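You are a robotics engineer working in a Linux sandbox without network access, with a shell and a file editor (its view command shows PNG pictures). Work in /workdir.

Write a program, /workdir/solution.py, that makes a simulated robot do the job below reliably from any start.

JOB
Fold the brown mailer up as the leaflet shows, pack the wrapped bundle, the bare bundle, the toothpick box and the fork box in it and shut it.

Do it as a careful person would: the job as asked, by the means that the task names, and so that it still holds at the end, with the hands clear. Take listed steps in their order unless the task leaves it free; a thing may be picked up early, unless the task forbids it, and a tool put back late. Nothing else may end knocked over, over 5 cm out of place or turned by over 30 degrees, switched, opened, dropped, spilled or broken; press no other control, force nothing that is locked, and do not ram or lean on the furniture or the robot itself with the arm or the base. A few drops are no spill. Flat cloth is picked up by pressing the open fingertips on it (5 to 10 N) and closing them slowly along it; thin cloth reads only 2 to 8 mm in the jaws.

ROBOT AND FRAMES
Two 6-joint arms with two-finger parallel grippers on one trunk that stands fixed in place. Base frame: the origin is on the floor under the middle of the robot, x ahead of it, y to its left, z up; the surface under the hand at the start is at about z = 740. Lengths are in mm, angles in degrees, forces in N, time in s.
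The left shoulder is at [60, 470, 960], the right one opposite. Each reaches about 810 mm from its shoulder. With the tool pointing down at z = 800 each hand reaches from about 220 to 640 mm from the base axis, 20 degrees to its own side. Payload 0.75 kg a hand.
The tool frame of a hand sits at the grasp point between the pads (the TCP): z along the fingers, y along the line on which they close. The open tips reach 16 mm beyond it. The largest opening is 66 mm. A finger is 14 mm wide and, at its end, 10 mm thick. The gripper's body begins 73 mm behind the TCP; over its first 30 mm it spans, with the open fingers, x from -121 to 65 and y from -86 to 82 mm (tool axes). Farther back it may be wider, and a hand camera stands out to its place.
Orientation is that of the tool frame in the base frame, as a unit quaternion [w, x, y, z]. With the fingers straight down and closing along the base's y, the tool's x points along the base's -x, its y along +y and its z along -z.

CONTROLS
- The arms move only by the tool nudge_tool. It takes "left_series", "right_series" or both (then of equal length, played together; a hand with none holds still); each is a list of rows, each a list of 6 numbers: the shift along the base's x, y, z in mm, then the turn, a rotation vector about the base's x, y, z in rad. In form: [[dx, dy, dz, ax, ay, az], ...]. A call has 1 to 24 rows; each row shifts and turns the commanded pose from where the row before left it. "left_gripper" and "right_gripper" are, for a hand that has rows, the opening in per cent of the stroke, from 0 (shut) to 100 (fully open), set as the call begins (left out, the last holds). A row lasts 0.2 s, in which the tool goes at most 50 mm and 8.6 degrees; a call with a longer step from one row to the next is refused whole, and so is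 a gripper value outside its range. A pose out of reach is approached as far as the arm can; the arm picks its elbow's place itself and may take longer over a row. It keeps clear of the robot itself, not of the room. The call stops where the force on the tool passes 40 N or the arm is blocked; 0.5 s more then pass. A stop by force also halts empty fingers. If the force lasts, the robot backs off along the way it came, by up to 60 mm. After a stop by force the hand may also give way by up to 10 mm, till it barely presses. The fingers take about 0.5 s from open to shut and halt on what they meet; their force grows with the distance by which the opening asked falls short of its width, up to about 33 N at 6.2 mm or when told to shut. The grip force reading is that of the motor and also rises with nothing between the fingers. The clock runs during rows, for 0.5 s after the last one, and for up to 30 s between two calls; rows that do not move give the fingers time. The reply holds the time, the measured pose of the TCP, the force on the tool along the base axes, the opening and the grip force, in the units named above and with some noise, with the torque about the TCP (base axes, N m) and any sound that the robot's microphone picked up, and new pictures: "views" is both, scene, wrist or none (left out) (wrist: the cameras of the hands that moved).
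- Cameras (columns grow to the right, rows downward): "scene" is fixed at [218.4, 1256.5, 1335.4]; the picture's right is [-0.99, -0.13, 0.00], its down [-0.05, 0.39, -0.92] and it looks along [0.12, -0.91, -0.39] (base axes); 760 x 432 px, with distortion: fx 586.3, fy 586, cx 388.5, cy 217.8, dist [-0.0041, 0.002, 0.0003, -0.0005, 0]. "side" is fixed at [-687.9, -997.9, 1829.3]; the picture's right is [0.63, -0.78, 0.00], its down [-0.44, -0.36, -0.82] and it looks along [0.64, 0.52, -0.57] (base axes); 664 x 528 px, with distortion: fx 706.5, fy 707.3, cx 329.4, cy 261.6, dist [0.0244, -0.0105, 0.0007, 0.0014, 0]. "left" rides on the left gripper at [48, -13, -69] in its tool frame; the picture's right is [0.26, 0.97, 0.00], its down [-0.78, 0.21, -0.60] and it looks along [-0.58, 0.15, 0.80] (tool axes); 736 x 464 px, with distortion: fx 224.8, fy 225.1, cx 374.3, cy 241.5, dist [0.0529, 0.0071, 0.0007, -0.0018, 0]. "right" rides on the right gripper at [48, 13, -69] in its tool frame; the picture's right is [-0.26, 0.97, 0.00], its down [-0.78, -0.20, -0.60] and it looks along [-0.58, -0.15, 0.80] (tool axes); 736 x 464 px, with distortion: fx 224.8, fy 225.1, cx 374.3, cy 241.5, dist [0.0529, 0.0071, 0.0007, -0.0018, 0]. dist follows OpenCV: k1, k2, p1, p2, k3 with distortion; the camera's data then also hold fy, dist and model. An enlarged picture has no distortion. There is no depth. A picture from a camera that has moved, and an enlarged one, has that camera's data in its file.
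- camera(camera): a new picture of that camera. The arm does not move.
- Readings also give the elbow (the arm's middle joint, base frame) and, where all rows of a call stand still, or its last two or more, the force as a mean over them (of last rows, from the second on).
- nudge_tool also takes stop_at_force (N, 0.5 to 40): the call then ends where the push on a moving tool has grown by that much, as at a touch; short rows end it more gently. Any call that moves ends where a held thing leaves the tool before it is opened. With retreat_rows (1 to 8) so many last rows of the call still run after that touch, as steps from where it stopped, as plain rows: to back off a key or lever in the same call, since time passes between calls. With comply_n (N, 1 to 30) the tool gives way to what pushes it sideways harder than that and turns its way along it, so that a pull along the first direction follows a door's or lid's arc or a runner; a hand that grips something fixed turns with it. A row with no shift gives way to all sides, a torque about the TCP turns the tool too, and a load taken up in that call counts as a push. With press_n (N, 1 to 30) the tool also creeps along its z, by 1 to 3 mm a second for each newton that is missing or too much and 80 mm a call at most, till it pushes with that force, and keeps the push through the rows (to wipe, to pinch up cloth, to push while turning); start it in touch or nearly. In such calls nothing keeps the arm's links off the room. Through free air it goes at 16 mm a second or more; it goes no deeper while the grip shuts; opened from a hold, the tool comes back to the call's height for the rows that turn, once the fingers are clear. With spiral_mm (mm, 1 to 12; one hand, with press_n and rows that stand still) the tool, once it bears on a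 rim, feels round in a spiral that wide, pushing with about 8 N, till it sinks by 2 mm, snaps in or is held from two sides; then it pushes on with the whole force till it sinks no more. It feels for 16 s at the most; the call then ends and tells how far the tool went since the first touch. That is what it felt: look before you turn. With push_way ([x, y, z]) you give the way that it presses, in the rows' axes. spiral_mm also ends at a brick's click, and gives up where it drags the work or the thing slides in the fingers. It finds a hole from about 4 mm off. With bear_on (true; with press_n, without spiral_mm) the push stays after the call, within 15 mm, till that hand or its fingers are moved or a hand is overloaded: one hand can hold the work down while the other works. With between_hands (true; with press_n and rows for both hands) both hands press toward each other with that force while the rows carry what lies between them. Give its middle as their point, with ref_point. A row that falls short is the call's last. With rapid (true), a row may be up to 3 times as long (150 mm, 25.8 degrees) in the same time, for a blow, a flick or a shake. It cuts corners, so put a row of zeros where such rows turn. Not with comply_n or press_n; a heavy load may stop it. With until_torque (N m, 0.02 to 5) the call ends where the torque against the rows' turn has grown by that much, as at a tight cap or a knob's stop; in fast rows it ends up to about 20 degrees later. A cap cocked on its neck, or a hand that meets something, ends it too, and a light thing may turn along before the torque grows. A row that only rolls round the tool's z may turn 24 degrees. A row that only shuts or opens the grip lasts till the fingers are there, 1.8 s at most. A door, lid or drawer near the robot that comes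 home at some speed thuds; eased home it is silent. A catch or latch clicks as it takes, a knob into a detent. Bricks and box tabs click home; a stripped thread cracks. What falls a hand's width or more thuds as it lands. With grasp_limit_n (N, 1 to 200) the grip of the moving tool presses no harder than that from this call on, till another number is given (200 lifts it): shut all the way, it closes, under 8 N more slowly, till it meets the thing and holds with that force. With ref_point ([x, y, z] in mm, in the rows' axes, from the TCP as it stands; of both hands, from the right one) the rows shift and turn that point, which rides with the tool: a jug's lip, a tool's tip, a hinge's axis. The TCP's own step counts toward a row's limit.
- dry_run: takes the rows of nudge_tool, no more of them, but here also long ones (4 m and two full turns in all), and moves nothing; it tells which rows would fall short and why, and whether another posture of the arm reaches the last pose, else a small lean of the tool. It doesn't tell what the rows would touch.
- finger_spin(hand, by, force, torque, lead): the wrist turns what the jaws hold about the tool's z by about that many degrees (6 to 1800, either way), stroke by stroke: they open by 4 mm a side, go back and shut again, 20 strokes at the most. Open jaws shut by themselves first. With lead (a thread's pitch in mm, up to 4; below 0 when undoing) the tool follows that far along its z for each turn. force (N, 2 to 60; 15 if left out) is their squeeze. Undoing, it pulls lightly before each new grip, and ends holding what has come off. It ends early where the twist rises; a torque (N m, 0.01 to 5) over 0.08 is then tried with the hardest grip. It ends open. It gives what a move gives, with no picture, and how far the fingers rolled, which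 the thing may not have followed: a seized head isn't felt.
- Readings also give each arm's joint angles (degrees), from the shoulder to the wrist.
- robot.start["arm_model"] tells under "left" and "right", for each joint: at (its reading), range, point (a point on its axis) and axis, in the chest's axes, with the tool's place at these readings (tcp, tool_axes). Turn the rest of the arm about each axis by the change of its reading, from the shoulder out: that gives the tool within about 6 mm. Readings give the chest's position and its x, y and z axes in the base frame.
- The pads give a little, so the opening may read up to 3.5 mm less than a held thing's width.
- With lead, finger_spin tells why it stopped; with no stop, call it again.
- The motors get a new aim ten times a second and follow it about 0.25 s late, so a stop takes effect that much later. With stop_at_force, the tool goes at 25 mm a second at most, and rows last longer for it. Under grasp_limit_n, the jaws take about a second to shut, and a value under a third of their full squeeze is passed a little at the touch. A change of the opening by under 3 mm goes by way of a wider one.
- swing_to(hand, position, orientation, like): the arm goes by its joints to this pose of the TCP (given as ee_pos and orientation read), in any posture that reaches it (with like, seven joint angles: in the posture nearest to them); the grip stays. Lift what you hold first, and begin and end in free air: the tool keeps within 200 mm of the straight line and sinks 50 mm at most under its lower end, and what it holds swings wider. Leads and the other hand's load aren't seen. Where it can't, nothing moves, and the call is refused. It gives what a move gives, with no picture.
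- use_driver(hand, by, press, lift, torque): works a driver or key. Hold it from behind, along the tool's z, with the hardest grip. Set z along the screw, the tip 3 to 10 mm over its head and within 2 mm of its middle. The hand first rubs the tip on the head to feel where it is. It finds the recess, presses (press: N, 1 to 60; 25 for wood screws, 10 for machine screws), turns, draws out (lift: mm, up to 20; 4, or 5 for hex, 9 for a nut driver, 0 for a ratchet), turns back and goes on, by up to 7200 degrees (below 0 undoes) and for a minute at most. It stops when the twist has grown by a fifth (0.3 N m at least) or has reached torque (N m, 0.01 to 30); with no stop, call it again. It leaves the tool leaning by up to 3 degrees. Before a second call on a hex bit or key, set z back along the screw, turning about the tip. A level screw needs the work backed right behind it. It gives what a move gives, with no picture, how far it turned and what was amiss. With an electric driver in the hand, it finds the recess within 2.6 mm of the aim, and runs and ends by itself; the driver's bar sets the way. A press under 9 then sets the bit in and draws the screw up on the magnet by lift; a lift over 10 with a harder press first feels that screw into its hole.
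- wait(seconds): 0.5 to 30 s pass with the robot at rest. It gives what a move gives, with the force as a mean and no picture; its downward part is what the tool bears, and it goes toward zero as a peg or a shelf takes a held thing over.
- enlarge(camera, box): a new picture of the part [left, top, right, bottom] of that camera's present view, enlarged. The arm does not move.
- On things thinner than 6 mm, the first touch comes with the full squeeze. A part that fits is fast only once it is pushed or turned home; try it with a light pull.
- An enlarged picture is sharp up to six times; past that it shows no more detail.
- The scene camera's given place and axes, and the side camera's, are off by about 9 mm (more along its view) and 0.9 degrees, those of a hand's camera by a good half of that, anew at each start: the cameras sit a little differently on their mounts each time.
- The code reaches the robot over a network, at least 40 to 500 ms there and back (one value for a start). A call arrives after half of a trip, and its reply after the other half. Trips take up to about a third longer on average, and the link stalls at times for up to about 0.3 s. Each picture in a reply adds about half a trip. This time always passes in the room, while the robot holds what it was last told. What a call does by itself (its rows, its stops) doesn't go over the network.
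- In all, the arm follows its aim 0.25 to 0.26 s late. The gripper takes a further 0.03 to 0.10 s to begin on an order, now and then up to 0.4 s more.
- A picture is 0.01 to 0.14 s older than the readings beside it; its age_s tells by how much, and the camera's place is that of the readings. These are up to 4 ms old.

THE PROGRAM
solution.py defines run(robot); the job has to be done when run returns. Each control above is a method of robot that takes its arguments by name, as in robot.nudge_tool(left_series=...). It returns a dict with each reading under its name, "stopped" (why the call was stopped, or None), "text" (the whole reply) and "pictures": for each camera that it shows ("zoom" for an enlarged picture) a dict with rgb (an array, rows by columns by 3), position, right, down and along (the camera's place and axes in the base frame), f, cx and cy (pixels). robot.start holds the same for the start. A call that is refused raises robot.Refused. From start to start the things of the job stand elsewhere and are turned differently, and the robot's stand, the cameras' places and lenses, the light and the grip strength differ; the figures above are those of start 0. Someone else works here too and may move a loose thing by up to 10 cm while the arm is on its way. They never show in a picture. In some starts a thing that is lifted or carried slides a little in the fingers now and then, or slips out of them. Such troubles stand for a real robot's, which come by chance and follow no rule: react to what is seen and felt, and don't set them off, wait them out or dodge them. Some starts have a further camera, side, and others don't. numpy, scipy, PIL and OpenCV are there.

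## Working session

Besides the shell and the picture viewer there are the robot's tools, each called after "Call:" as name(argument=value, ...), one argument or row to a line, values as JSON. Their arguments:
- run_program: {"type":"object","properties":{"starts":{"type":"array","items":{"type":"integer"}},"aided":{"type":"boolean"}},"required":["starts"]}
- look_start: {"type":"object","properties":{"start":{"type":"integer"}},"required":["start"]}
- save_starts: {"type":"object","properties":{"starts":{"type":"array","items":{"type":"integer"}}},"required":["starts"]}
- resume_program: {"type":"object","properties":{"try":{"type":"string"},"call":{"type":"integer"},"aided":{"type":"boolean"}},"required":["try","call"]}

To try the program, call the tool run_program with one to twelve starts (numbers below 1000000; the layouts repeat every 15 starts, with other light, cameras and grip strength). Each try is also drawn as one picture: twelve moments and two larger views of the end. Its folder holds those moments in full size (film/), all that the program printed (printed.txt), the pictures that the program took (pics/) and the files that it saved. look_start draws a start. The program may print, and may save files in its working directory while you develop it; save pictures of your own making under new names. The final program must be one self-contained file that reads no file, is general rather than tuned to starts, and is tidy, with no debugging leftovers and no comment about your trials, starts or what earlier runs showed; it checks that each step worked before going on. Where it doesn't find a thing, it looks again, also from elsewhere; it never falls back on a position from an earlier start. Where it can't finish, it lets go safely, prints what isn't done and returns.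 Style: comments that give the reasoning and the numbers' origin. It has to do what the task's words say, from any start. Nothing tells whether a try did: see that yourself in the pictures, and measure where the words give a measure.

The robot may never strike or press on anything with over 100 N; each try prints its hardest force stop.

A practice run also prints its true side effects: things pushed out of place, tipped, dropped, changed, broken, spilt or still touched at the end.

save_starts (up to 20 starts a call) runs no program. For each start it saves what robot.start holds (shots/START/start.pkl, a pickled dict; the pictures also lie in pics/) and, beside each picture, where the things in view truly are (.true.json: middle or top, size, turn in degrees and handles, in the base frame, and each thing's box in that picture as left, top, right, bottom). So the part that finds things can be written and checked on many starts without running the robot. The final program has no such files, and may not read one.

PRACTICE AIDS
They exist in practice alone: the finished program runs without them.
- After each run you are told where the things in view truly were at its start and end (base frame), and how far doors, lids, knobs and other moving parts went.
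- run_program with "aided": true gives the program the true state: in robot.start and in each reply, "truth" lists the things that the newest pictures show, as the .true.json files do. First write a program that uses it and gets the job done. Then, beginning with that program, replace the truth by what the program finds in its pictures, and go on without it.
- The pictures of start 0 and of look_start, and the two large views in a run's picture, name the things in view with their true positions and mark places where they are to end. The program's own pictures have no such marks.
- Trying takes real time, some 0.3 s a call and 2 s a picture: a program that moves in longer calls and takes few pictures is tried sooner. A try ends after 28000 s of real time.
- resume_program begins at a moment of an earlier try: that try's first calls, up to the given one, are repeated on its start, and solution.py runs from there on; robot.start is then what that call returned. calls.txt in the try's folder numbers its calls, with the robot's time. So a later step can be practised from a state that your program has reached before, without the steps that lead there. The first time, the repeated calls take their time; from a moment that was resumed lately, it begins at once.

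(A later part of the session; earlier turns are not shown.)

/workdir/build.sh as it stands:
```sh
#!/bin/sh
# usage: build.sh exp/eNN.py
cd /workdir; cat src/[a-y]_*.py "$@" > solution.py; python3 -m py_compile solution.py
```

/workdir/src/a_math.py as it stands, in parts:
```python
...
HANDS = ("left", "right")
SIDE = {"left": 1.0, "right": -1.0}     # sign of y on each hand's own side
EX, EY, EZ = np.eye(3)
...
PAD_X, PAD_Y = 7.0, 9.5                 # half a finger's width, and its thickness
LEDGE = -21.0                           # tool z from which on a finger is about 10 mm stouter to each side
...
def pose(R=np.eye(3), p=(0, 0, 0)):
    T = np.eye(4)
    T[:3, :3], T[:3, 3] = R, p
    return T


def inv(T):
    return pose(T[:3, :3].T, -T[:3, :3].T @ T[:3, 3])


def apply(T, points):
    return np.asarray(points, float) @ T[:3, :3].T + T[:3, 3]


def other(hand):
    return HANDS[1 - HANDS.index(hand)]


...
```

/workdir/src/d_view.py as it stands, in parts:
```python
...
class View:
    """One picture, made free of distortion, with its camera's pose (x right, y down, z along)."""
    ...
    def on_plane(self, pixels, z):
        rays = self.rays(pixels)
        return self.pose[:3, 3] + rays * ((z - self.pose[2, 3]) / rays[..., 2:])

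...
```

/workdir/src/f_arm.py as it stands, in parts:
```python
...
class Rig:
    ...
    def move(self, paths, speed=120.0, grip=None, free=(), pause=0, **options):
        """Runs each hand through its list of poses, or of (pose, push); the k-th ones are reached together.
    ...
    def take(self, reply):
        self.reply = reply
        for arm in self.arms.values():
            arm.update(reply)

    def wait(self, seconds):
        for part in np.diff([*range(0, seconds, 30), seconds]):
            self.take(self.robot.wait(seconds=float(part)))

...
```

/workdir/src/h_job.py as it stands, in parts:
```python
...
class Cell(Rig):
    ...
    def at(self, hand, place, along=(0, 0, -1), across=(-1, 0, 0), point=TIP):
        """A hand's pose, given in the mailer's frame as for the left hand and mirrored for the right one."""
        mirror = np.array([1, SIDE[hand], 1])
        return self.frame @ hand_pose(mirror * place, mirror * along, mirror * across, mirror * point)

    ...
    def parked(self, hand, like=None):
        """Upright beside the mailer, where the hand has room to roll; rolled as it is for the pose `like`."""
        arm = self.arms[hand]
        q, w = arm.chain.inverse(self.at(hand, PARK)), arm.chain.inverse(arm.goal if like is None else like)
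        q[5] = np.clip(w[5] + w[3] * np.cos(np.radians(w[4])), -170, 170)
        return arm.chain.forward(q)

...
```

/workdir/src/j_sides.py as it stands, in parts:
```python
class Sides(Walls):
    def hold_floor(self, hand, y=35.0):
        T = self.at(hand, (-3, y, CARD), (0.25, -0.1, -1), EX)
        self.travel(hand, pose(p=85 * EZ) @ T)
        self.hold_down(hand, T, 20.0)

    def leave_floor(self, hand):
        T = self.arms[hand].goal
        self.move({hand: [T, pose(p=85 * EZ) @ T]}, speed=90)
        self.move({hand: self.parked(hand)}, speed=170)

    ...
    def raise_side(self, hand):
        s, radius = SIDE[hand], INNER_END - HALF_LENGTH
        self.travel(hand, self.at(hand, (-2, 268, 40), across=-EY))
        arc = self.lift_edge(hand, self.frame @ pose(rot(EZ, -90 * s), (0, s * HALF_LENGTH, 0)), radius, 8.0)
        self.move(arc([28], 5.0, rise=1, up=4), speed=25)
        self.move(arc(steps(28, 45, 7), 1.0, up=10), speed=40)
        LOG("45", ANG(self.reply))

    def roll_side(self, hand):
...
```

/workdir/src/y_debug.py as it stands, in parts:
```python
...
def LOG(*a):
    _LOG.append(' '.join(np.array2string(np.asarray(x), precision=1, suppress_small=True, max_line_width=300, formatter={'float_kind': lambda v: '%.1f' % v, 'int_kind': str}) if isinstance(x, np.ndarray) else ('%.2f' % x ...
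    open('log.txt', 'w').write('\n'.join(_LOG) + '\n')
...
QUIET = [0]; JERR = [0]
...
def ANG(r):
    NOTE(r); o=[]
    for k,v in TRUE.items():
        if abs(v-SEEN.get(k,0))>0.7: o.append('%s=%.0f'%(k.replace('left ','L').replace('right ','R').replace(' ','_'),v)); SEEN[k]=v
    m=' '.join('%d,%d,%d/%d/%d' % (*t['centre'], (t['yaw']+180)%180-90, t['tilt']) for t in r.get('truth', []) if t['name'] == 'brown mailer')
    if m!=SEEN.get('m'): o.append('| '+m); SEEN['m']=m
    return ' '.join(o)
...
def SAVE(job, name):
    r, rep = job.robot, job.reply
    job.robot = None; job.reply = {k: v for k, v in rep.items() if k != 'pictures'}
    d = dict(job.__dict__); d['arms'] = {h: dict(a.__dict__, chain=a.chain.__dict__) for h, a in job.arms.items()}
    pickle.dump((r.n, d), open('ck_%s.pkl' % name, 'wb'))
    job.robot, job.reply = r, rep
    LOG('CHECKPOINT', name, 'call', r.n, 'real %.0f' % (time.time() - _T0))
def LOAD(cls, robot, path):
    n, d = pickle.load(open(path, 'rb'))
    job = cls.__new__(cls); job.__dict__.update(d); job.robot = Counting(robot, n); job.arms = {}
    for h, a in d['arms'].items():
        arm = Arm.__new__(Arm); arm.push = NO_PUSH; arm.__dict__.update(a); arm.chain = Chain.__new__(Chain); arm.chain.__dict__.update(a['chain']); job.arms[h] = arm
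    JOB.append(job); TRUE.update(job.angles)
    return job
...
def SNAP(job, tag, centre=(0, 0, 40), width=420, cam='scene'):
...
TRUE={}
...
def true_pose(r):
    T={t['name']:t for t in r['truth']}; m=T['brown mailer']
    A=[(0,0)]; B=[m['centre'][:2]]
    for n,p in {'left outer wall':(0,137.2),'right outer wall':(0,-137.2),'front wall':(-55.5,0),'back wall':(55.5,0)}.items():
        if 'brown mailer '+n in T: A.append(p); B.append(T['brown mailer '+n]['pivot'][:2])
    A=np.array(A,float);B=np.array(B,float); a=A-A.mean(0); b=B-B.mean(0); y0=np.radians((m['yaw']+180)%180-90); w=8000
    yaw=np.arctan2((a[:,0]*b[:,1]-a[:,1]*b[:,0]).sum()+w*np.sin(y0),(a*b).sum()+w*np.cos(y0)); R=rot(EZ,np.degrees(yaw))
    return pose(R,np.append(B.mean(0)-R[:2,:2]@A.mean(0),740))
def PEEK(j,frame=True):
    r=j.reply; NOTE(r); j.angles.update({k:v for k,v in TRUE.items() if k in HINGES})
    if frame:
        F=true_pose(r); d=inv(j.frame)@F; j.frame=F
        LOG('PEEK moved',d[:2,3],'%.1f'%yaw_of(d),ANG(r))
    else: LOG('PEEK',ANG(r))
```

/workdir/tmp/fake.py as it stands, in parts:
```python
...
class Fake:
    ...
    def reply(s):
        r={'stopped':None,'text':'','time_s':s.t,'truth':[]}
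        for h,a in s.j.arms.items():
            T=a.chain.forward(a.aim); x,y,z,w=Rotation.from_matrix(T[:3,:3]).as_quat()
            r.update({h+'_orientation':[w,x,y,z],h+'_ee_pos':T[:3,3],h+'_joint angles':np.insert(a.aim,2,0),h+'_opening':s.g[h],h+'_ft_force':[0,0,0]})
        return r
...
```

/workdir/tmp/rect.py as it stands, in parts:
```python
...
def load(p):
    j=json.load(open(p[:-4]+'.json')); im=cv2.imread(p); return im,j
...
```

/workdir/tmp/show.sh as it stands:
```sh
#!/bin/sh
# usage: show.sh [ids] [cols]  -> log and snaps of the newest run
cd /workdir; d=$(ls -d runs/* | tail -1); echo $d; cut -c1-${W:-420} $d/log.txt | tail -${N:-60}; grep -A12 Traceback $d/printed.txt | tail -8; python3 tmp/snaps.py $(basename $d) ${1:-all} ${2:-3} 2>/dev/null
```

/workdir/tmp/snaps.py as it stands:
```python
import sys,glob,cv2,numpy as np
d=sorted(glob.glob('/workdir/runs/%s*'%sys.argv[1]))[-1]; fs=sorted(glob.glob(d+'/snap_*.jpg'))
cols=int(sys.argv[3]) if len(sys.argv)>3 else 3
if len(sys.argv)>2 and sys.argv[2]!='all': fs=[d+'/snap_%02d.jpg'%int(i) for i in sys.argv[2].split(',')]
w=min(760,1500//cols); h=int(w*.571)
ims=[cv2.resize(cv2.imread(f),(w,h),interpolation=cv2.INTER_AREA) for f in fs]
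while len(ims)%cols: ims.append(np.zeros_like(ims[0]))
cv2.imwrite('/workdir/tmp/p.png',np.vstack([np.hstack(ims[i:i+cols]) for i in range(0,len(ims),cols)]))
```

View /workdir/tmp/p.png

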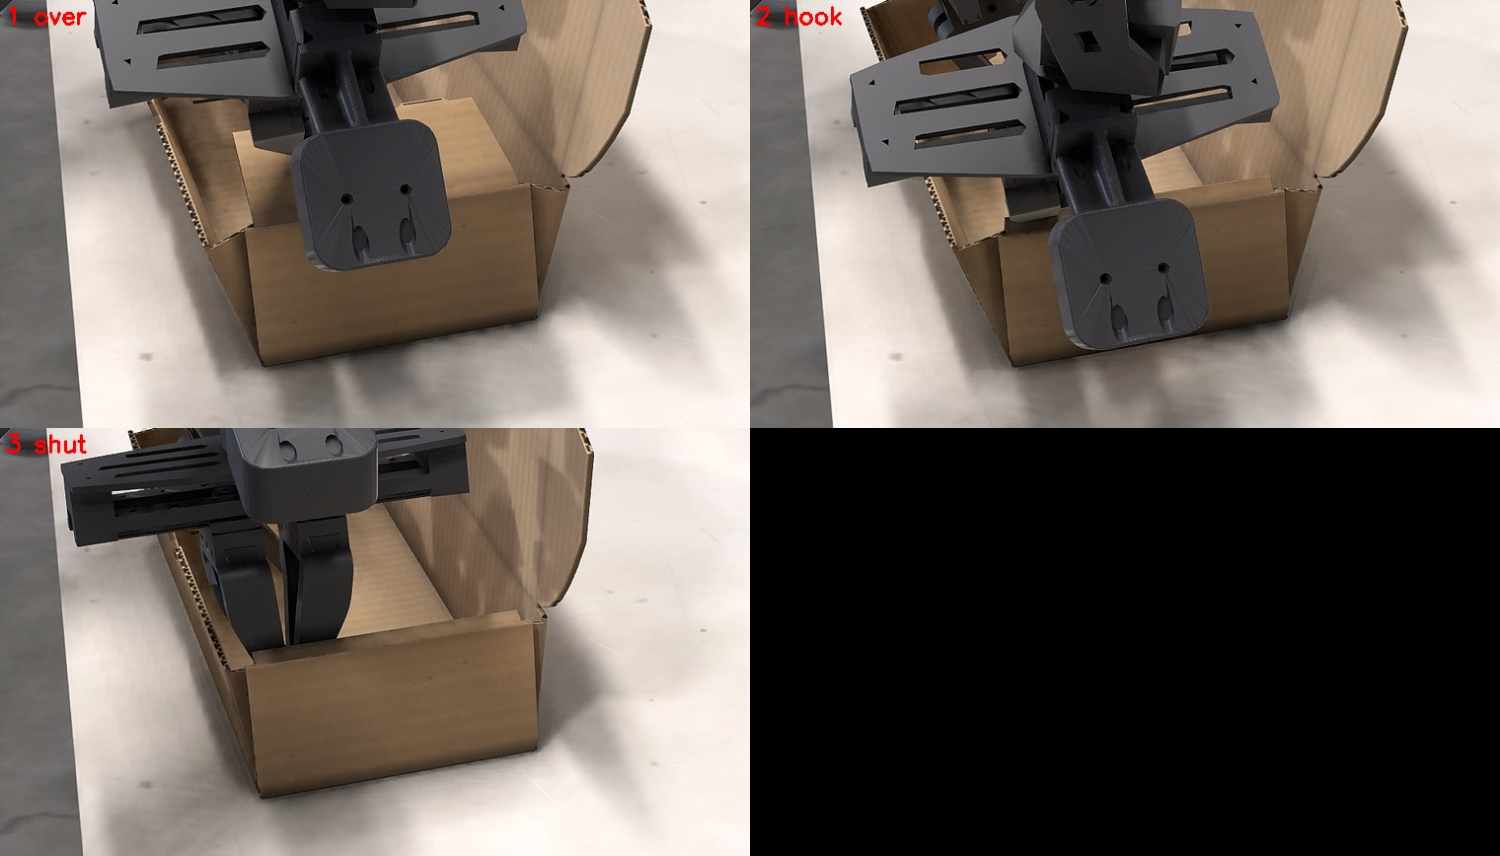

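```bash
cd /workdir && cat > exp/e23.py <<'E'


def go(robot):
    j=LOAD(Sides,robot,'/workdir/runs/048_start4/ck_E.pkl'); QUIET[0]=1
    hand='right'; LOG(ANG(robot.start))
    def finger(x, y, z, lean, point):
        return j.at(hand, (x, y, z), (0, -np.tan(np.radians(lean)), -1), -EY, point)
    crook = np.array([-PAD_X, 0, LEDGE])
    for lean,f in ((-12,25),(-15,25),(-18,25),(-21,25),(-21,30),(-24,30)):
        j.move({hand: (finger(-28, 130, 60+lean/10, lean, crook), -f * EZ)}, speed=20)
        j.wait(3)
        LOG(lean, apply(inv(j.frame), apply(j.arms[hand].pose, crook)), np.round(j.arms[hand].force), ANG(j.reply))
    SNAP(j, 'shut', (0, SIDE[hand] * 120, 50), 300); SAVE(j,'E')
    j.move({'right':[j.arms['right'].goal,pose(p=(0,16,40))@j.arms['right'].goal]},speed=40); LOG('off',ANG(j.reply))
    SNAP(j, 'off', (0, SIDE[hand] * 120, 50), 300)
E
./build.sh exp/e23.py
```

```text
(no output)
```

Call:
resume_program(
  try="048_start4",
  call=148,
  aided=true,
)

```text
start 4: the program ran to its end; ended at 564 s after 15 calls; force stops 0; side effects: sample box is still touched; picture: runs/049_start4/film.png
truly, at the start (base frame, mm): brown mailer middle [379.0, 57.0, 741.0], turned -99.0 degrees; wrapped bundle middle [453.0, 365.0, 750.0], turned -85.0 degrees; brown mailer inside top [383.0, 56.0, 743.0], turned -99.0 degrees; bare bundle middle [526.0, -305.0, 750.0], turned -96.0 degrees; toothpick box middle [355.0, 471.0, 750.0], turned -35.0 degrees; fork box middle [414.0, -402.0, 750.0], turned -6.0 degrees; brown mailer right wall top middle [347.0, -138.0, 741.0], turned to 0.0 degrees (shut 90.0, open 0.0); brown mailer right inner wall middle [342.0, -169.0, 741.0], turned to 0.0 degrees (shut 90.0, open 0.0);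 brown mailer right outer wall middle [352.0, -107.0, 741.0], turned to 0.0 degrees (shut 90.0, open 0.0); brown mailer left front ear middle [323.0, 226.0, 741.0], turned to -0.0 degrees (shut 90.0, open 0.0); brown mailer left outer wall middle [406.0, 221.0, 741.0], turned to 0.0 degrees (shut 90.0, open 0.0); brown mailer right front ear middle [272.0, -86.0, 741.0], turned to -0.0 degrees (shut 90.0, open 0.0); brown mailer left wall top middle [411.0, 252.0, 741.0], turned to 0.0 degrees (shut 90.0, open 0.0); brown mailer left inner wall middle [416.0, 283.0, 741.0], turned to 0.0 degrees (shut 90.0, open 0.0); brown mailer right back ear middle [435.0, -113.0, 741.0], turned to 0.0 degrees (shut 90.0, open 0.0); brown mailer left back ear middle [486.0, 200.0, 741.0], turned to 0.0 degrees (shut 90.0, open 0.0)
truly, at the end (base frame, mm): brown mailer middle [357.0, 50.0, 741.0], turned -86.0 degrees; wrapped bundle middle [453.0, 365.0, 750.0], turned -85.0 degrees; brown mailer inside top [361.0, 51.0, 743.0], turned -86.0 degrees; bare bundle middle [526.0, -305.0, 750.0], turned -96.0 degrees; toothpick box middle [355.0, 471.0, 750.0], turned -35.0 degrees; fork box middle [414.0, -402.0, 750.0], turned -6.0 degrees; brown mailer right inner wall middle [364.0, -76.0, 800.0], turned to 70.3 degrees (shut 90.0, open 0.0); brown mailer right front ear middle [328.0, -88.0, 773.0], turned to 84.0 degrees (shut 90.0, open 0.0); brown mailer right wall top middle [366.0, -105.0, 798.0], turned to 42.9 degrees (shut 90.0, open 0.0); brown mailer right outer wall middle [366.0, -96.0, 768.0], turned to 69.9 degrees (shut 90.0, open 0.0); brown mailer left front ear middle [311.0, 186.0, 773.0], turned to 80.1 degrees (shut 90.0, open 0.0); brown mailer right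 back ear middle [402.0, -83.0, 773.0], turned to 84.0 degrees (shut 90.0, open 0.0); brown mailer front wall middle [296.0, 47.0, 769.0], turned to 78.8 degrees (shut 90.0, open 0.0); brown mailer left back ear middle [385.0, 191.0, 773.0], turned to 79.1 degrees (shut 90.0, open 0.0); brown mailer back wall middle [417.0, 54.0, 770.0], turned to 78.8 degrees (shut 90.0, open 0.0); brown mailer left outer wall middle [346.0, 216.0, 742.0], turned to 0.8 degrees (shut 90.0, open 0.0)
truly, parts that move: brown mailer right wall top turns from 90 (shut) to 0 (open) degrees: 0 at the start, 0 to 70.7 on the way, 42.9 at the end; brown mailer right inner wall turns from 90 (shut) to 0 (open) degrees: 0 at the start, 0 to 112.1 on the way, 70.3 at the end; brown mailer right outer wall turns from 90 (shut) to 0 (open) degrees: 0 at the start, 0 to 94.9 on the way, 69.9 at the end; brown mailer left front ear turns from 90 (shut) to 0 (open) degrees: -0 at the start, -0 to 80.3 on the way, 80.1 at the end; brown mailer left outer wall turns from 90 (shut) to 0 (open) degrees: 0 at the start, 0 to 0.9 on the way, 0.8 at the end; brown mailer right front ear turns from 90 (shut) to 0 (open) degrees: -0 at the start, -0 to 107.9 on the way, 84 at the end; brown mailer left wall top turns from 90 (shut) to 0 (open) degrees: 0 at the start, 0 to 0 on the way, -0 at the end; brown mailer left inner wall turns from 90 (shut) to 0 (open) degrees: 0 at the start, 0 to 0 on the way, -0 at the end
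```

```bash
cd /workdir && tmp/show.sh all 2
```

```text
runs/049_start4
front=82 back=82 lid=1 tuck=-1 Lfront_ear=80 Lback_ear=79 Rfront_ear=89 Rback_ear=89 Router=90 Rtop=71 Rinner=104 | 359,55,741/4/0
-12 [-35.9 -120.2 59.1] [-4.0 2.0 18.0] Rinner=105
-15 [-37.6 -119.7 51.3] [0.0 8.0 11.0] Rtop=70 Rinner=108
-18 [-37.7 -119.8 47.4] [1.0 10.0 9.0] Rtop=69 Rinner=111 | 359,54,741/4/0
  NEAR run:go:1143 #155 hands 24@2/4
-21 [-39.8 -120.5 43.5] [-2.0 4.0 6.0] Louter=1 Rtop=68 Rinner=112 | 357,51,741/4/0
-21 [-39.9 -120.6 43.4] [-0.0 9.0 14.0] 
  NEAR run:go:1143 #159 hands 23@2/4
-24 [-39.8 -119.2 43.4] [-1.0 4.0 13.0] 
SNAP 1 shut  L [-3.4 -4.2 1.7] op0.2 R [-12.8 12.2 -14.5] op0.1
CHECKPOINT E call 161 real 194
  NEAR run:go:1147 #162 hands 12@14/16
off front=79 back=79 Rfront_ear=84 Rback_ear=84 Router=70 Rtop=43 Rinner=70 | 357,50,741/4/0
SNAP 2 off  L [-3.8 -4.5 1.5] op0.2 R [-2.3 1.8 2.8] op0.1
```

```bash
cd /workdir && python3 - <<'E'
s=open('src/j_sides.py').read()
a=s.index('        crook = np.array([-PAD_X, 0, LEDGE])')
s=s[:a]+'''        SAVE(self, 'down')
        self.shut_side(hand)

    def shut_side(self, hand):
        def finger(x, y, z, lean, point):
            return self.at(hand, (x, y, z), (0, -np.tan(np.radians(lean)), -1), -EY, point)
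        crook = np.array([-PAD_X, 0, LEDGE])
        out = SIDE[hand] * self.frame[:3, 1]
        held = self.arms[other(hand)].goal
        self.move({hand: [finger(-25, 131, 66, 38, crook), (finger(-25, 131, 65, 38, crook), -20 * EZ)]}, speed=20)
        LOG("hook", ANG(self.reply))
        for lean, pull, press in ((30, 3, 20), (22, 6, 20), (14, 8, 22), (8, 10, 25), (2, 10, 25), (-2, 10, 25), (-2, 10, 30), (-2, 13, 30), (-5, 13, 30)):
            self.move({hand: (finger(-22, 130, 61 + max(lean, 0) / 10, lean, crook), pull * out - press * EZ), other(hand): (held, -20 * EZ - 0.5 * pull * out)}, speed=20)
            self.wait(3)
            LOG(lean, apply(inv(true_pose(self.reply)), apply(self.arms[hand].pose, crook)), np.round(self.arms[hand].force), ANG(self.reply))
        SNAP(self, 'shut', (0, SIDE[hand] * 120, 50), 300)
'''
open('src/j_sides.py','w').write(s)
E
cat > exp/e23.py <<'E'


def go(robot):
    j=LOAD(Sides,robot,'/workdir/runs/048_start4/ck_45.pkl'); QUIET[0]=1
    hand='right'; LOG(ANG(robot.start))
    if TRUE['right outer']<20: return
    j.roll_side('right'); SAVE(j,'E')
    j.move({'right':[j.arms['right'].goal,pose(p=(0,16,40))@j.arms['right'].goal]},speed=40); LOG('off',ANG(j.reply))
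    SNAP(j, 'off', (0, SIDE[hand] * 120, 50), 300)
E
./build.sh exp/e23.py
```

```text
(no output)
```

Call:
resume_program(
  try="048_start4",
  call=119,
  aided=true,
)

```text
start 4: the program ran to its end; ended at 522 s after 26 calls; force stops 0; side effects: sample box is still touched; sample box right inner is still touched; picture: runs/050_start4/film.png
truly, at the start (base frame, mm): brown mailer middle [379.0, 57.0, 741.0], turned -99.0 degrees; wrapped bundle middle [453.0, 365.0, 750.0], turned -85.0 degrees; brown mailer inside top [383.0, 56.0, 743.0], turned -99.0 degrees; bare bundle middle [526.0, -305.0, 750.0], turned -96.0 degrees; toothpick box middle [355.0, 471.0, 750.0], turned -35.0 degrees; fork box middle [414.0, -402.0, 750.0], turned -6.0 degrees; brown mailer right wall top middle [347.0, -138.0, 741.0], turned to 0.0 degrees (shut 90.0, open 0.0); brown mailer right inner wall middle [342.0, -169.0, 741.0], turned to 0.0 degrees (shut 90.0, open 0.0); brown mailer right outer wall middle [352.0, -107.0, 741.0], turned to 0.0 degrees (shut 90.0, open 0.0); brown mailer left front ear middle [323.0, 226.0, 741.0], turned to -0.0 degrees (shut 90.0, open 0.0); brown mailer left outer wall middle [406.0, 221.0, 741.0], turned to 0.0 degrees (shut 90.0, open 0.0); brown mailer right front ear middle [272.0, -86.0, 741.0], turned to -0.0 degrees (shut 90.0, open 0.0); brown mailer left wall top middle [411.0, 252.0, 741.0], turned to 0.0 degrees (shut 90.0, open 0.0); brown mailer left inner wall middle [416.0, 283.0, 741.0], turned to 0.0 degrees (shut 90.0, open 0.0); brown mailer right back ear middle [435.0, -113.0, 741.0], turned to 0.0 degrees (shut 90.0, open 0.0); brown mailer left back ear middle [486.0, 200.0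, 741.0], turned to 0.0 degrees (shut 90.0, open 0.0)
truly, at the end (base frame, mm): brown mailer middle [359.0, 56.0, 741.0], turned -85.0 degrees; wrapped bundle middle [453.0, 365.0, 750.0], turned -85.0 degrees; brown mailer inside top [363.0, 56.0, 743.0], turned -85.0 degrees; bare bundle middle [526.0, -305.0, 750.0], turned -96.0 degrees; toothpick box middle [355.0, 471.0, 750.0], turned -35.0 degrees; fork box middle [414.0, -402.0, 750.0], turned -6.0 degrees; brown mailer right inner wall middle [370.0, -76.0, 801.0], turned to 69.3 degrees (shut 90.0, open 0.0); brown mailer right front ear middle [334.0, -84.0, 773.0], turned to 82.0 degrees (shut 90.0, open 0.0); brown mailer right wall top middle [373.0, -105.0, 796.0], turned to 43.5 degrees (shut 90.0, open 0.0); brown mailer right outer wall middle [372.0, -93.0, 767.0], turned to 64.0 degrees (shut 90.0, open 0.0); brown mailer right back ear middle [409.0, -78.0, 773.0], turned to 81.8 degrees (shut 90.0, open 0.0); brown mailer front wall middle [298.0, 51.0, 769.0], turned to 78.1 degrees (shut 90.0, open 0.0); brown mailer left front ear middle [310.0, 190.0, 773.0], turned to 80.2 degrees (shut 90.0, open 0.0); brown mailer left back ear middle [385.0, 197.0, 773.0], turned to 79.2 degrees (shut 90.0, open 0.0); brown mailer back wall middle [420.0, 61.0, 770.0], turned to 77.7 degrees (shut 90.0, open 0.0); brown mailer left outer wall middle [345.0, 221.0, 742.0], turned to 0.5 degrees (shut 90.0, open 0.0)
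truly, parts that move: brown mailer right wall top turns from 90 (shut) to 0 (open) degrees: 0 at the start, 0 to 72.8 on the way, 43.5 at the end; brown mailer right inner wall turns from 90 (shut) to 0 (open) degrees: 0 at the start, 0 to 114 on the way, 69.3 at the end; brown mailer right outer wall turns from 90 (shut) to 0 (open) degrees: 0 at the start, 0 to 94.9 on the way, 64 at the end; brown mailer left front ear turns from 90 (shut) to 0 (open) degrees: -0 at the start, -0 to 80.3 on the way, 80.2 at the end; brown mailer left outer wall turns from 90 (shut) to 0 (open) degrees: 0 at the start, 0 to 0.6 on the way, 0.5 at the end; brown mailer right front ear turns from 90 (shut) to 0 (open) degrees: -0 at the start, -0 to 108.1 on the way, 82 at the end; brown mailer left wall top turns from 90 (shut) to 0 (open) degrees: 0 at the start, 0 to 0 on the way, -0 at the end; brown mailer left inner wall turns from 90 (shut) to 0 (open) degrees: 0 at the start, 0 to 0 on the way, -0 at the end
```

```bash
cd /workdir && tmp/show.sh all 2
```

```text
runs/050_start4
front=73 back=73 lid=1 tuck=-1 Lfront_ear=80 Lback_ear=79 Rfront_ear=80 Rback_ear=81 Router=34 Rtop=10 Rinner=10 | 361,58,741/4/0
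up Rfront_ear=86 Rback_ear=86 Router=82 Rtop=8 Rinner=7
over Rfront_ear=108 Rback_ear=108 Router=95 Rtop=54 Rinner=20
SNAP 1 over  L [-0.2 1.0 1.3] op0.2 R [1.4 1.1 5.5] op0.1
down front=72 back=72 Rfront_ear=88 Rback_ear=88 Router=87 Rtop=50 Rinner=73
CHECKPOINT down call 123 real 55
hook Router=88 Rtop=39 Rinner=97
30 [-25.5 -125.8 68.8] [-4.0 4.0 20.0] front=73 back=73 Rtop=35 Rinner=106 | 360,58,741/4/0
22 [-26.9 -123.4 68.7] [-4.0 8.0 20.0] front=75 back=75 Rtop=37 Rinner=108
14 [-29.3 -121.0 66.6] [-5.0 13.0 19.0] front=77 back=76 Rfront_ear=89 Rback_ear=89 Rtop=41 Rinner=110
8 [-29.9 -120.2 64.8] [-7.0 14.0 21.0] front=78 back=78 Router=89 Rtop=48 | 360,57,741/5/0
2 [-29.5 -119.8 63.2] [-8.0 13.0 20.0] front=80 back=80 Rtop=55 Rinner=110
-2 [-29.8 -119.5 62.3] [-5.0 13.0 19.0] front=81 back=81 Rtop=60
-2 [-29.4 -119.6 61.6] [-6.0 15.0 24.0] Rtop=66 Rinner=104 | 360,56,741/5/0
-2 [-29.5 -119.4 60.9] [-3.0 25.0 25.0] front=82 back=82 Rtop=70 Rinner=100 | 359,56,741/5/0
-5 [-29.5 -119.7 60.2] [-7.0 14.0 23.0] Rtop=73
SNAP 2 shut  L [-2.7 -0.4 1.3] op0.2 R [-9.1 8.5 -0.8] op0.1
CHECKPOINT E call 143 real 124
off front=78 back=78 Rfront_ear=82 Rback_ear=82 Router=64 Rtop=44 Rinner=69
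SNAP 3 off  L [-2.7 0.3 1.1] op0.2 R [0.9 0.4 1.5] op0.1
```

```bash
cd /workdir && cat > exp/e23.py <<'E'


def go(robot):
    j=LOAD(Sides,robot,'/workdir/runs/050_start4/ck_E.pkl'); QUIET[0]=1
    hand='right'; LOG(ANG(robot.start)); self=j
    def finger(x, y, z, lean, point):
        return j.at(hand, (x, y, z), (0, -np.tan(np.radians(lean)), -1), -EY, point)
    crook = np.array([-PAD_X, 0, LEDGE]); out = SIDE[hand] * self.frame[:3, 1]; held = self.arms[other(hand)].goal
    for lean,pull,press in ((-8,13,30),(-11,14,30),(-14,15,30),(-14,15,30),(-17,16,30),(-17,16,30)):
        self.move({hand: (finger(-22, 130, 60, lean, crook), pull * out - press * EZ), other(hand): (held, -20 * EZ - 0.5 * pull * out)}, speed=20)
        j.wait(3)
        LOG(lean, apply(inv(true_pose(self.reply)), apply(self.arms[hand].pose, crook)), np.round(self.arms[hand].force), ANG(self.reply))
    SNAP(j, 'shut', (0, SIDE[hand] * 120, 50), 200); SAVE(j,'E')
    for h in HANDS: cv2.imwrite('w_%s.png'%h, j.robot.camera(camera=h)['pictures'][h]['rgb'][...,::-1])
    j.move({'right':[j.arms['right'].goal,pose(p=(0,16,40))@j.arms['right'].goal]},speed=40); LOG('off',ANG(j.reply))
    SNAP(j, 'off', (0, SIDE[hand] * 120, 50), 300)
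E
./build.sh exp/e23.py
```

```text
(no output)
```

Call:
resume_program(
  try="050_start4",
  call=143,
  aided=true,
)

```text
start 4: the program ran to its end; ended at 552 s after 17 calls; force stops 1, the hardest at 40 N; side effects: sample box is still touched; sample box right inner is still touched; picture: runs/051_start4/film.png
truly, at the start (base frame, mm): brown mailer middle [379.0, 57.0, 741.0], turned -99.0 degrees; wrapped bundle middle [453.0, 365.0, 750.0], turned -85.0 degrees; brown mailer inside top [383.0, 56.0, 743.0], turned -99.0 degrees; bare bundle middle [526.0, -305.0, 750.0], turned -96.0 degrees; toothpick box middle [355.0, 471.0, 750.0], turned -35.0 degrees; fork box middle [414.0, -402.0, 750.0], turned -6.0 degrees; brown mailer right wall top middle [347.0, -138.0, 741.0], turned to 0.0 degrees (shut 90.0, open 0.0); brown mailer right inner wall middle [342.0, -169.0, 741.0], turned to 0.0 degrees (shut 90.0, open 0.0); brown mailer right outer wall middle [352.0, -107.0, 741.0], turned to 0.0 degrees (shut 90.0, open 0.0); brown mailer left front ear middle [323.0, 226.0, 741.0], turned to -0.0 degrees (shut 90.0, open 0.0); brown mailer left outer wall middle [406.0, 221.0, 741.0], turned to 0.0 degrees (shut 90.0, open 0.0); brown mailer right front ear middle [272.0, -86.0, 741.0], turned to -0.0 degrees (shut 90.0, open 0.0); brown mailer left wall top middle [411.0, 252.0, 741.0], turned to 0.0 degrees (shut 90.0, open 0.0); brown mailer left inner wall middle [416.0, 283.0, 741.0], turned to 0.0 degrees (shut 90.0, open 0.0); brown mailer right back ear middle [435.0, -113.0, 741.0], turned to 0.0 degrees (shut 90.0, open 0.0); brown mailer left back ear middle [486.0, 200.0, 741.0], turned to 0.0 degrees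 (shut 90.0, open 0.0)
truly, at the end (base frame, mm): brown mailer middle [359.0, 56.0, 741.0], turned -85.0 degrees; wrapped bundle middle [453.0, 365.0, 750.0], turned -85.0 degrees; brown mailer inside top [363.0, 57.0, 743.0], turned -85.0 degrees; bare bundle middle [526.0, -305.0, 750.0], turned -96.0 degrees; toothpick box middle [355.0, 471.0, 750.0], turned -35.0 degrees; fork box middle [414.0, -402.0, 750.0], turned -6.0 degrees; brown mailer right front ear middle [337.0, -81.0, 771.0], turned to 89.4 degrees (shut 90.0, open 0.0); brown mailer right wall top middle [371.0, -77.0, 799.0], turned to 78.8 degrees (shut 90.0, open 0.0); brown mailer right inner wall middle [371.0, -74.0, 772.0], turned to 100.3 degrees (shut 90.0, open 0.0); brown mailer right outer wall middle [371.0, -81.0, 770.0], turned to 89.6 degrees (shut 90.0, open 0.0); brown mailer right back ear middle [405.0, -74.0, 771.0], turned to 89.4 degrees (shut 90.0, open 0.0); brown mailer left front ear middle [311.0, 191.0, 771.0], turned to 80.1 degrees (shut 90.0, open 0.0); brown mailer front wall middle [300.0, 51.0, 770.0], turned to 83.2 degrees (shut 90.0, open 0.0); brown mailer left back ear middle [381.0, 197.0, 771.0], turned to 79.1 degrees (shut 90.0, open 0.0); brown mailer back wall middle [417.0, 62.0, 770.0], turned to 83.2 degrees (shut 90.0, open 0.0); brown mailer left outer wall middle [344.0, 222.0, 742.0], turned to 0.6 degrees (shut 90.0, open 0.0)
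truly, parts that move: brown mailer right wall top turns from 90 (shut) to 0 (open) degrees: 0 at the start, 0 to 80.4 on the way, 78.8 at the end; brown mailer right inner wall turns from 90 (shut) to 0 (open) degrees: 0 at the start, 0 to 113.9 on the way, 100.3 at the end; brown mailer right outer wall turns from 90 (shut) to 0 (open) degrees: 0 at the start, 0 to 94.9 on the way, 89.6 at the end; brown mailer left front ear turns from 90 (shut) to 0 (open) degrees: -0 at the start, -0 to 80.2 on the way, 80.1 at the end; brown mailer left outer wall turns from 90 (shut) to 0 (open) degrees: 0 at the start, 0 to 0.6 on the way, 0.6 at the end; brown mailer right front ear turns from 90 (shut) to 0 (open) degrees: -0 at the start, -0 to 108.1 on the way, 89.4 at the end; brown mailer left wall top turns from 90 (shut) to 0 (open) degrees: 0 at the start, 0 to 0 on the way, 0 at the end; brown mailer left inner wall turns from 90 (shut) to 0 (open) degrees: 0 at the start, 0 to 0 on the way, 0 at the end
```

```bash
cd /workdir && tmp/show.sh all 2
```

```text
runs/051_start4
front=82 back=82 lid=1 tuck=-1 Lfront_ear=80 Lback_ear=79 Rfront_ear=89 Rback_ear=89 Router=89 Rtop=72 Rinner=101 | 359,56,741/5/0
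-8 [-29.2 -119.0 60.0] [-8.0 14.0 24.0] Rinner=103
-11 [-29.5 -118.4 59.4] [-8.0 14.0 22.0] Rtop=70 Rinner=106 | 359,55,741/5/0
-14 [-29.6 -118.4 58.9] [-8.0 15.0 23.0] Rinner=109
-14 [-29.3 -118.7 58.0] [-8.0 16.0 22.0] Rtop=76 Rinner=104
  SOUND #153 heard: click, click
-17 [-29.1 -117.4 57.1] [-9.0 14.0 20.0] front=83 back=83 Rtop=80 Rinner=100 | 359,54,741/5/0
-17 [-29.1 -117.3 57.0] [-7.0 16.0 21.0] 
SNAP 1 shut  L [-3.5 1.2 1.1] op0.2 R [-9.2 9.3 -3.1] op0.1
CHECKPOINT E call 156 real 115
  NEAR run:go:1155 #159 R rail/lid 5@0/18; hands 20@16/18
  #159 t=552.1 L [-6.0 60.0 5.7] err [-3.3 1.9 2.7] F [2 -4 0] R [-24.2 -122.1 41.9] err [-3.4 -3.9 -20.7] F [4 7 2] STOPPED stopped in row 17 (left hand): the force on the tool passed its limit at 40 N (the readings are from after the stop); the commanded pose is now the measured one Rtop=79 | 359,56,741/5/0
TROUBLE stopped in row 17 (left hand): the force on the tool passed its limit at 40 N (the readings are from after the stop); the commanded pose is now the measured one
SNAP 2 trouble  L [0.0 0.0 0.0] op0.2 R [0.0 0.0 0.0] op0.1
```

```bash
cd /workdir && python3 - <<'E'
import cv2,numpy as np
d='runs/051_start4/'
a=[cv2.resize(cv2.imread(d+f),(736,430)) for f in ('snap_01.jpg','snap_02.jpg','w_left.png','w_right.png')]
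cv2.imwrite('tmp/p.png',np.vstack([np.hstack(a[:2]),np.hstack(a[2:])]))
E
```

```text
(no output)
```

View /workdir/tmp/p.png

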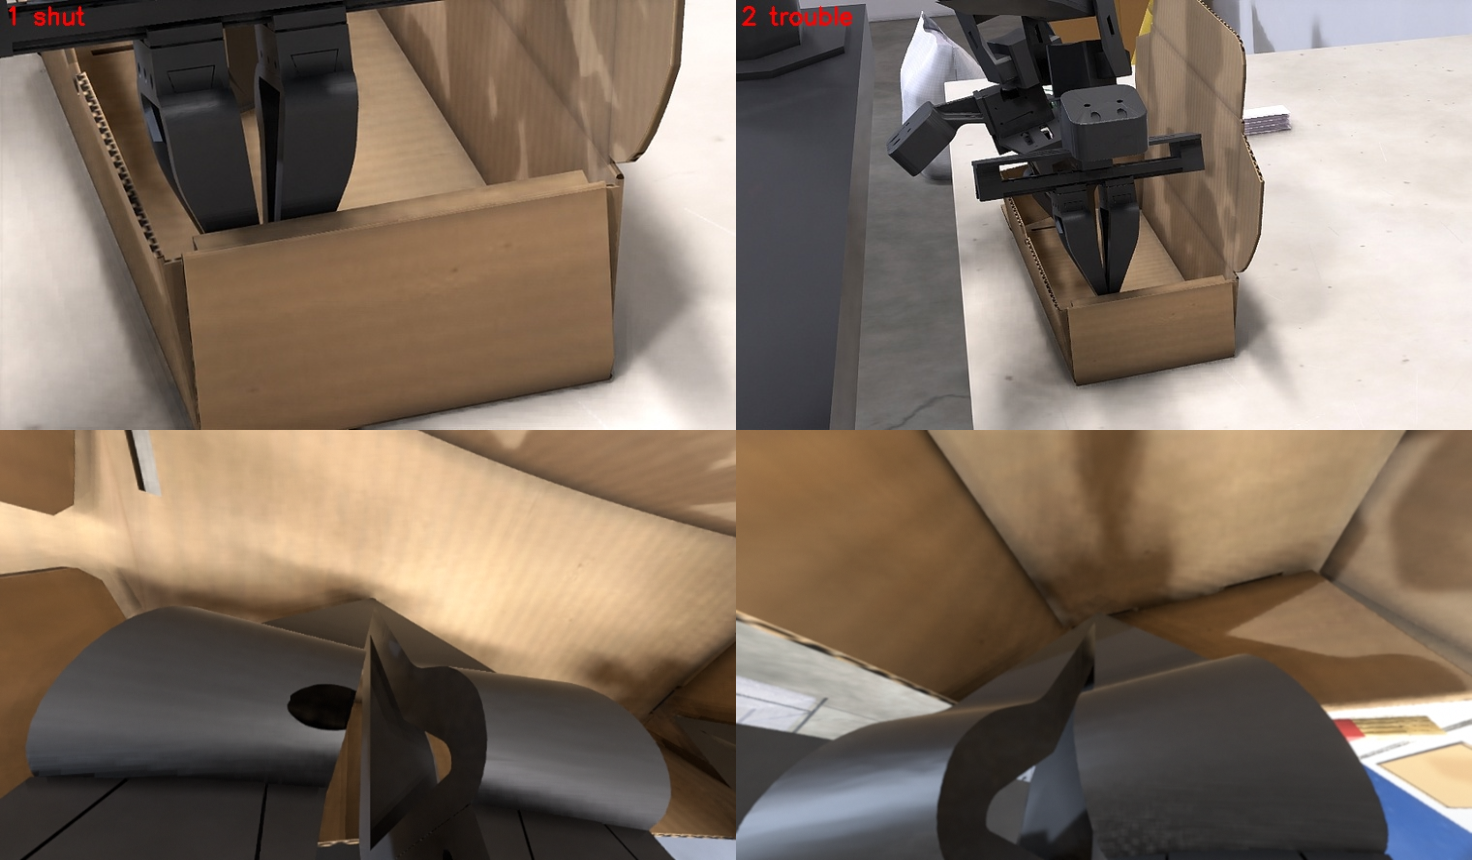

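```bash
cd /workdir && python3 - <<'E'
s=open('src/j_sides.py').read()
a=s.index('        for lean, pull, press in ((30, 3, 20)')
s=s[:a]+'''        self.clicks = 0
        for lean, pull, press in ((26, 5, 20), (14, 9, 22), (2, 12, 26), (-8, 14, 30), (-14, 15, 30), (-17, 16, 30), (-17, 16, 30), (-19, 17, 30), (-19, 17, 30)):
            self.move({hand: (finger(-20, 130, 60.5 + max(lean, 0) / 10, lean, crook), pull * out - press * EZ), other(hand): (held, -20 * EZ - 0.5 * pull * out)}, speed=25)
            self.wait(4)
            LOG(lean, apply(inv(true_pose(self.reply)), apply(self.arms[hand].pose, crook)), np.round(self.arms[hand].force), ANG(self.reply))
            if self.clicks >= 2:
                break
        SNAP(self, 'shut', (0, SIDE[hand] * 120, 50), 300)
        self.move({hand: [finger(-22, 116, 63, -8, crook), finger(-25, 116, 75, 3, crook), finger(-35, 135, 125, 3, crook)], other(hand): (held, -20 * EZ)}, speed=60)
'''
open('src/j_sides.py','w').write(s)
s=open('src/f_arm.py').read()
s=s.replace('''        self.reply = reply
        for arm''','''        self.reply = reply
        self.clicks = getattr(self, "clicks", 0) + sum(line.count("click") for line in reply["text"].split("\\n") if line.startswith("heard"))
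        for arm''')
open('src/f_arm.py','w').write(s)
E
cat > exp/e23.py <<'E'


def go(robot):
    j=LOAD(Sides,robot,'/workdir/runs/037_start4/ck_D.pkl'); QUIET[0]=1
    for hand in ('right','left'):
        j.hold_floor(other(hand),80)
        j.raise_side(hand); PEEK(j)
        if TRUE[hand+' outer']<20: return
        j.roll_side(hand)
        j.move({hand:j.parked(hand)}); j.leave_floor(other(hand)); PEEK(j); SAVE(j,'E'+hand)
        SNAP(j,'done',(0,0,60),480)
E
./build.sh exp/e23.py
```

```text
(no output)
```

Call:
resume_program(
  try="037_start4",
  call=99,
  aided=true,
)

```text
start 4: the program ran to its end; ended at 530 s after 46 calls; force stops 1, the hardest at 40 N; side effects: sample box is still touched; sample box right inner is still touched; picture: runs/052_start4/film.png
truly, at the start (base frame, mm): brown mailer middle [379.0, 57.0, 741.0], turned -99.0 degrees; wrapped bundle middle [453.0, 365.0, 750.0], turned -85.0 degrees; brown mailer inside top [383.0, 56.0, 743.0], turned -99.0 degrees; bare bundle middle [526.0, -305.0, 750.0], turned -96.0 degrees; toothpick box middle [355.0, 471.0, 750.0], turned -35.0 degrees; fork box middle [414.0, -402.0, 750.0], turned -6.0 degrees; brown mailer right wall top middle [347.0, -138.0, 741.0], turned to 0.0 degrees (shut 90.0, open 0.0); brown mailer right inner wall middle [342.0, -169.0, 741.0], turned to 0.0 degrees (shut 90.0, open 0.0); brown mailer right outer wall middle [352.0, -107.0, 741.0], turned to 0.0 degrees (shut 90.0, open 0.0); brown mailer left front ear middle [323.0, 226.0, 741.0], turned to -0.0 degrees (shut 90.0, open 0.0); brown mailer left outer wall middle [406.0, 221.0, 741.0], turned to 0.0 degrees (shut 90.0, open 0.0); brown mailer right front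 ear middle [272.0, -86.0, 741.0], turned to -0.0 degrees (shut 90.0, open 0.0); brown mailer left wall top middle [411.0, 252.0, 741.0], turned to 0.0 degrees (shut 90.0, open 0.0); brown mailer left inner wall middle [416.0, 283.0, 741.0], turned to 0.0 degrees (shut 90.0, open 0.0); brown mailer right back ear middle [435.0, -113.0, 741.0], turned to 0.0 degrees (shut 90.0, open 0.0); brown mailer left back ear middle [486.0, 200.0, 741.0], turned to 0.0 degrees (shut 90.0, open 0.0)
truly, at the end (base frame, mm): brown mailer middle [358.0, 47.0, 741.0], turned -85.0 degrees; wrapped bundle middle [453.0, 365.0, 750.0], turned -85.0 degrees; brown mailer inside top [362.0, 47.0, 743.0], turned -85.0 degrees; bare bundle middle [526.0, -305.0, 750.0], turned -96.0 degrees; toothpick box middle [355.0, 471.0, 750.0], turned -35.0 degrees; fork box middle [414.0, -402.0, 750.0], turned -6.0 degrees; brown mailer right front ear middle [335.0, -90.0, 772.0], turned to 89.6 degrees (shut 90.0, open 0.0); brown mailer right inner wall middle [369.0, -83.0, 773.0], turned to 113.8 degrees (shut 90.0, open 0.0); brown mailer right outer wall middle [370.0, -90.0, 770.0], turned to 90.0 degrees (shut 90.0, open 0.0); brown mailer right wall top middle [370.0, -87.0, 800.0], turned to 64.7 degrees (shut 90.0, open 0.0); brown mailer left front ear middle [310.0, 181.0, 772.0], turned to 80.2 degrees (shut 90.0, open 0.0); brown mailer left back ear middle [381.0, 188.0, 772.0], turned to 79.1 degrees (shut 90.0, open 0.0); brown mailer right back ear middle [405.0, -84.0, 772.0], turned to 89.6 degrees (shut 90.0, open 0.0); brown mailer left outer wall middle [343.0, 212.0, 742.0], turned to 0.3 degrees (shut 90.0, open 0.0); brown mailer front wall middle [299.0, 41.0,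 770.0], turned to 82.0 degrees (shut 90.0, open 0.0); brown mailer left wall top middle [340.0, 244.0, 742.0], turned to -0.1 degrees (shut 90.0, open 0.0)
truly, parts that move: brown mailer right wall top turns from 90 (shut) to 0 (open) degrees: 0 at the start, 0 to 66.7 on the way, 64.7 at the end; brown mailer right inner wall turns from 90 (shut) to 0 (open) degrees: 0 at the start, 0 to 118.6 on the way, 113.8 at the end; brown mailer right outer wall turns from 90 (shut) to 0 (open) degrees: 0 at the start, 0 to 94.9 on the way, 90 at the end; brown mailer left front ear turns from 90 (shut) to 0 (open) degrees: -0 at the start, -0 to 80.3 on the way, 80.2 at the end; brown mailer left outer wall turns from 90 (shut) to 0 (open) degrees: 0 at the start, 0 to 0.4 on the way, 0.3 at the end; brown mailer right front ear turns from 90 (shut) to 0 (open) degrees: -0 at the start, -0 to 108.2 on the way, 89.6 at the end; brown mailer left wall top turns from 90 (shut) to 0 (open) degrees: 0 at the start, -0.1 to 0 on the way, -0.1 at the end; brown mailer left inner wall turns from 90 (shut) to 0 (open) degrees: 0 at the start, 0 to 0 on the way, -0 at the end
```

```bash
cd /workdir && tmp/show.sh all 3
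```

```text
runs/052_start4
lift -0.08 3.07 5.44 front=73 back=73 lid=1 tuck=-1 Lfront_ear=80 Lback_ear=79 Rfront_ear=80 Rback_ear=81 Router=3 Rtop=10 Rinner=10 | 361,59,741/5/0
lift -0.08 3.07 8.31 Router=14 Rtop=12 Rinner=11
45 Router=33 Rtop=11 Rinner=10
PEEK moved [0.7 2.5] 0.8 
up Rfront_ear=86 Rback_ear=86 Router=82 Rtop=8 Rinner=7
over Rfront_ear=108 Rback_ear=108 Router=95 Rtop=54 Rinner=21
SNAP 1 over  L [0.2 0.7 1.3] op0.2 R [0.8 1.0 4.9] op0.1
down front=72 back=72 Rfront_ear=88 Rback_ear=88 Router=87 Rtop=50 Rinner=72
CHECKPOINT down call 123 real 67
hook Router=88 Rtop=40 Rinner=96
26 [-26.5 -123.8 69.2] [-6.0 6.0 22.0] front=74 back=73 Rtop=35 Rinner=107 | 361,58,741/5/0
14 [-28.6 -119.5 66.3] [-6.0 16.0 19.0] front=76 back=76 Rfront_ear=89 Rback_ear=89 Router=89 Rtop=40 Rinner=110
2 [-33.2 -116.6 54.8] [-6.0 21.0 15.0] front=79 back=79 Rtop=51 Rinner=112 | 360,53,741/6/0
-8 [-33.2 -117.7 51.1] [-9.0 15.0 18.0] front=81 back=81 Router=90 Rtop=61 Rinner=119 | 360,52,741/6/0
-14 [-32.7 -118.0 49.0] [-6.0 17.0 16.0] front=82 back=82 Rtop=66 Rinner=114
  NEAR roll_side:shut_side:986 #135 R rail/lid 6@2/3
-17 [-33.7 -116.5 43.2] [-7.0 18.0 11.0] | 360,51,741/6/0
-17 [-33.3 -116.8 43.3] [-5.0 19.0 12.0] 
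  NEAR roll_side:shut_side:986 #139 R rail/lid 5@1/2
-19 [-33.7 -115.5 43.2] [-6.0 19.0 10.0] | 360,50,741/6/0
-19 [-33.5 -115.2 43.1] [-5.0 21.0 10.0] | 360,49,741/6/0
SNAP 2 shut  L [-4.7 -1.2 1.4] op0.2 R [-13.8 4.7 -17.4] op0.1
  NEAR roll_side:shut_side:992 #144 R rail/lid 5@0/22
  #144 t=529.4 L [-7.4 75.6 4.9] err [-4.8 -1.9 1.9] F [-1 -1 2] R [-33.9 -131.0 8.3] err [1.1 -5.0 -80.2] F [-5 -11 2] STOPPED stopped in row 3 (right hand): the force on the tool passed its limit at 40 N (the readings are from after the stop); the commanded pose is now the measured one Rtop=65 | 358,47,741/5/0
TROUBLE stopped in row 3 (right hand): the force on the tool passed its limit at 40 N (the readings are from after the stop); the commanded pose is now the measured one
SNAP 3 trouble  L [0.0 0.0 0.0] op0.2 R [0.0 0.0 0.0] op0.1
```

```bash
cd /workdir && cat tmp/util.py | head -40; python3 - <<'E'
exec(open('/workdir/tmp/util.py').read())
import pickle
st=pickle.load(open('/workdir/shots/0/start.pkl','rb'))
v=View(st['pictures']['scene'])
print(v.on_plane(np.array([[428,397],[2,378],[432,230],[150,270],[430,300.]]),740).round())
E
```

```text
import json, glob, pickle, sys
sys.path.insert(0,'/workdir/tmp')
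for _f in sorted(glob.glob('/workdir/src/[a-y]_*.py')): exec(compile(open(_f).read(),_f,'exec'))
np.set_printoptions(precision=2,suppress=True,linewidth=200)
def loadpic(p):
    j=json.load(open(p[:-4]+'.json')); j['rgb']=cv2.imread(p)[...,::-1]; return j
def true_frame(things):
    T={t['name']:t for t in things}
    c=np.array(T['brown mailer']['centre'][:2]); yaw=np.radians(T['brown mailer']['yaw']+90)
    F={'left inner wall':(0,201),'right inner wall':(0,-201),'left outer wall':(0,137.2),'right outer wall':(0,-137.2),'left wall top':(0,194.4),'right wall top':(0,-194.4),'front wall':(-55.5,0),'back wall':(55.5,0),'left front ear':(-84.7,133.8),'right front ear':(-84.7,-133.8),'left back ear':(84.7,133.8),'right back ear':(84.7,-133.8)}
    A=[(0,0)];B=[c]
    for n,p in F.items():
        if 'brown mailer '+n in T: A.append(p);B.append(T['brown mailer '+n]['pivot'][:2])
    A=np.array(A,float);B=np.array(B,float); a=A-A.mean(0); b=B-B.mean(0)
    yaw=np.arctan2((a[:,0]*b[:,1]-a[:,1]*b[:,0]).sum(),(a*b).sum()); R=rot(EZ,np.degrees(yaw))
    return pose(R,np.append(B.mean(0)-R[:2,:2]@A.mean(0),740))
def draw(view,frame,angles,im=None,col=(0,255,0),scale=1):
    if im is None: im=cv2.resize(np.ascontiguousarray(view.rgb[...,::-1]),None,fx=scale,fy=scale,interpolation=cv2.INTER_CUBIC)
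    P=panel_poses(frame,angles)
    for n in NAMES:
        c=np.array(PANELS[n][3],float); pts=np.concatenate([np.linspace(a,b,12) for a,b in zip(c,np.roll(c,-1,0))])
        W=apply(P[n],np.c_[pts,np.zeros(len(pts))]); uv,d=view.project(W)
        k,t=cast(P,view.pose[:3,3],W-view.pose[:3,3]); vis=(t>0.985)&(d>5)
        uv=(uv+0.5)*scale-0.5
        for i in range(len(uv)-1):
            if vis[i] and vis[i+1] and np.abs(uv[i:i+2]).max()<5000: cv2.line(im,tuple(np.round(uv[i]*8).astype(int)),tuple(np.round(uv[i+1]*8).astype(int)),col,1,cv2.LINE_AA,3)
    return im
def tile(ims,cols,path,w=None):
    w=w or ims[0].shape[1]; h=int(ims[0].shape[0]*w/ims[0].shape[1])
    def fit(m):
        k=min(w/m.shape[1],h/m.shape[0]); m=cv2.resize(m,(int(m.shape[1]*k),int(m.shape[0]*k)),interpolation=cv2.INTER_AREA); o=np.zeros((h,w,3),np.uint8); o[:m.shape[0],:m.shape[1]]=m; return o
    ims=[fit(m) for m in ims]
    while len(ims)%cols: ims.append(np.zeros_like(ims[0]))
    cv2.imwrite(path,np.vstack([np.hstack(ims[i:i+cols]) for i in range(0,len(ims),cols)]))
[[251. 543. 740.]
 [924. 585. 740.]
 [283. -78. 740.]
 [873. 212. 740.]
 [266. 259. 740.]]
```

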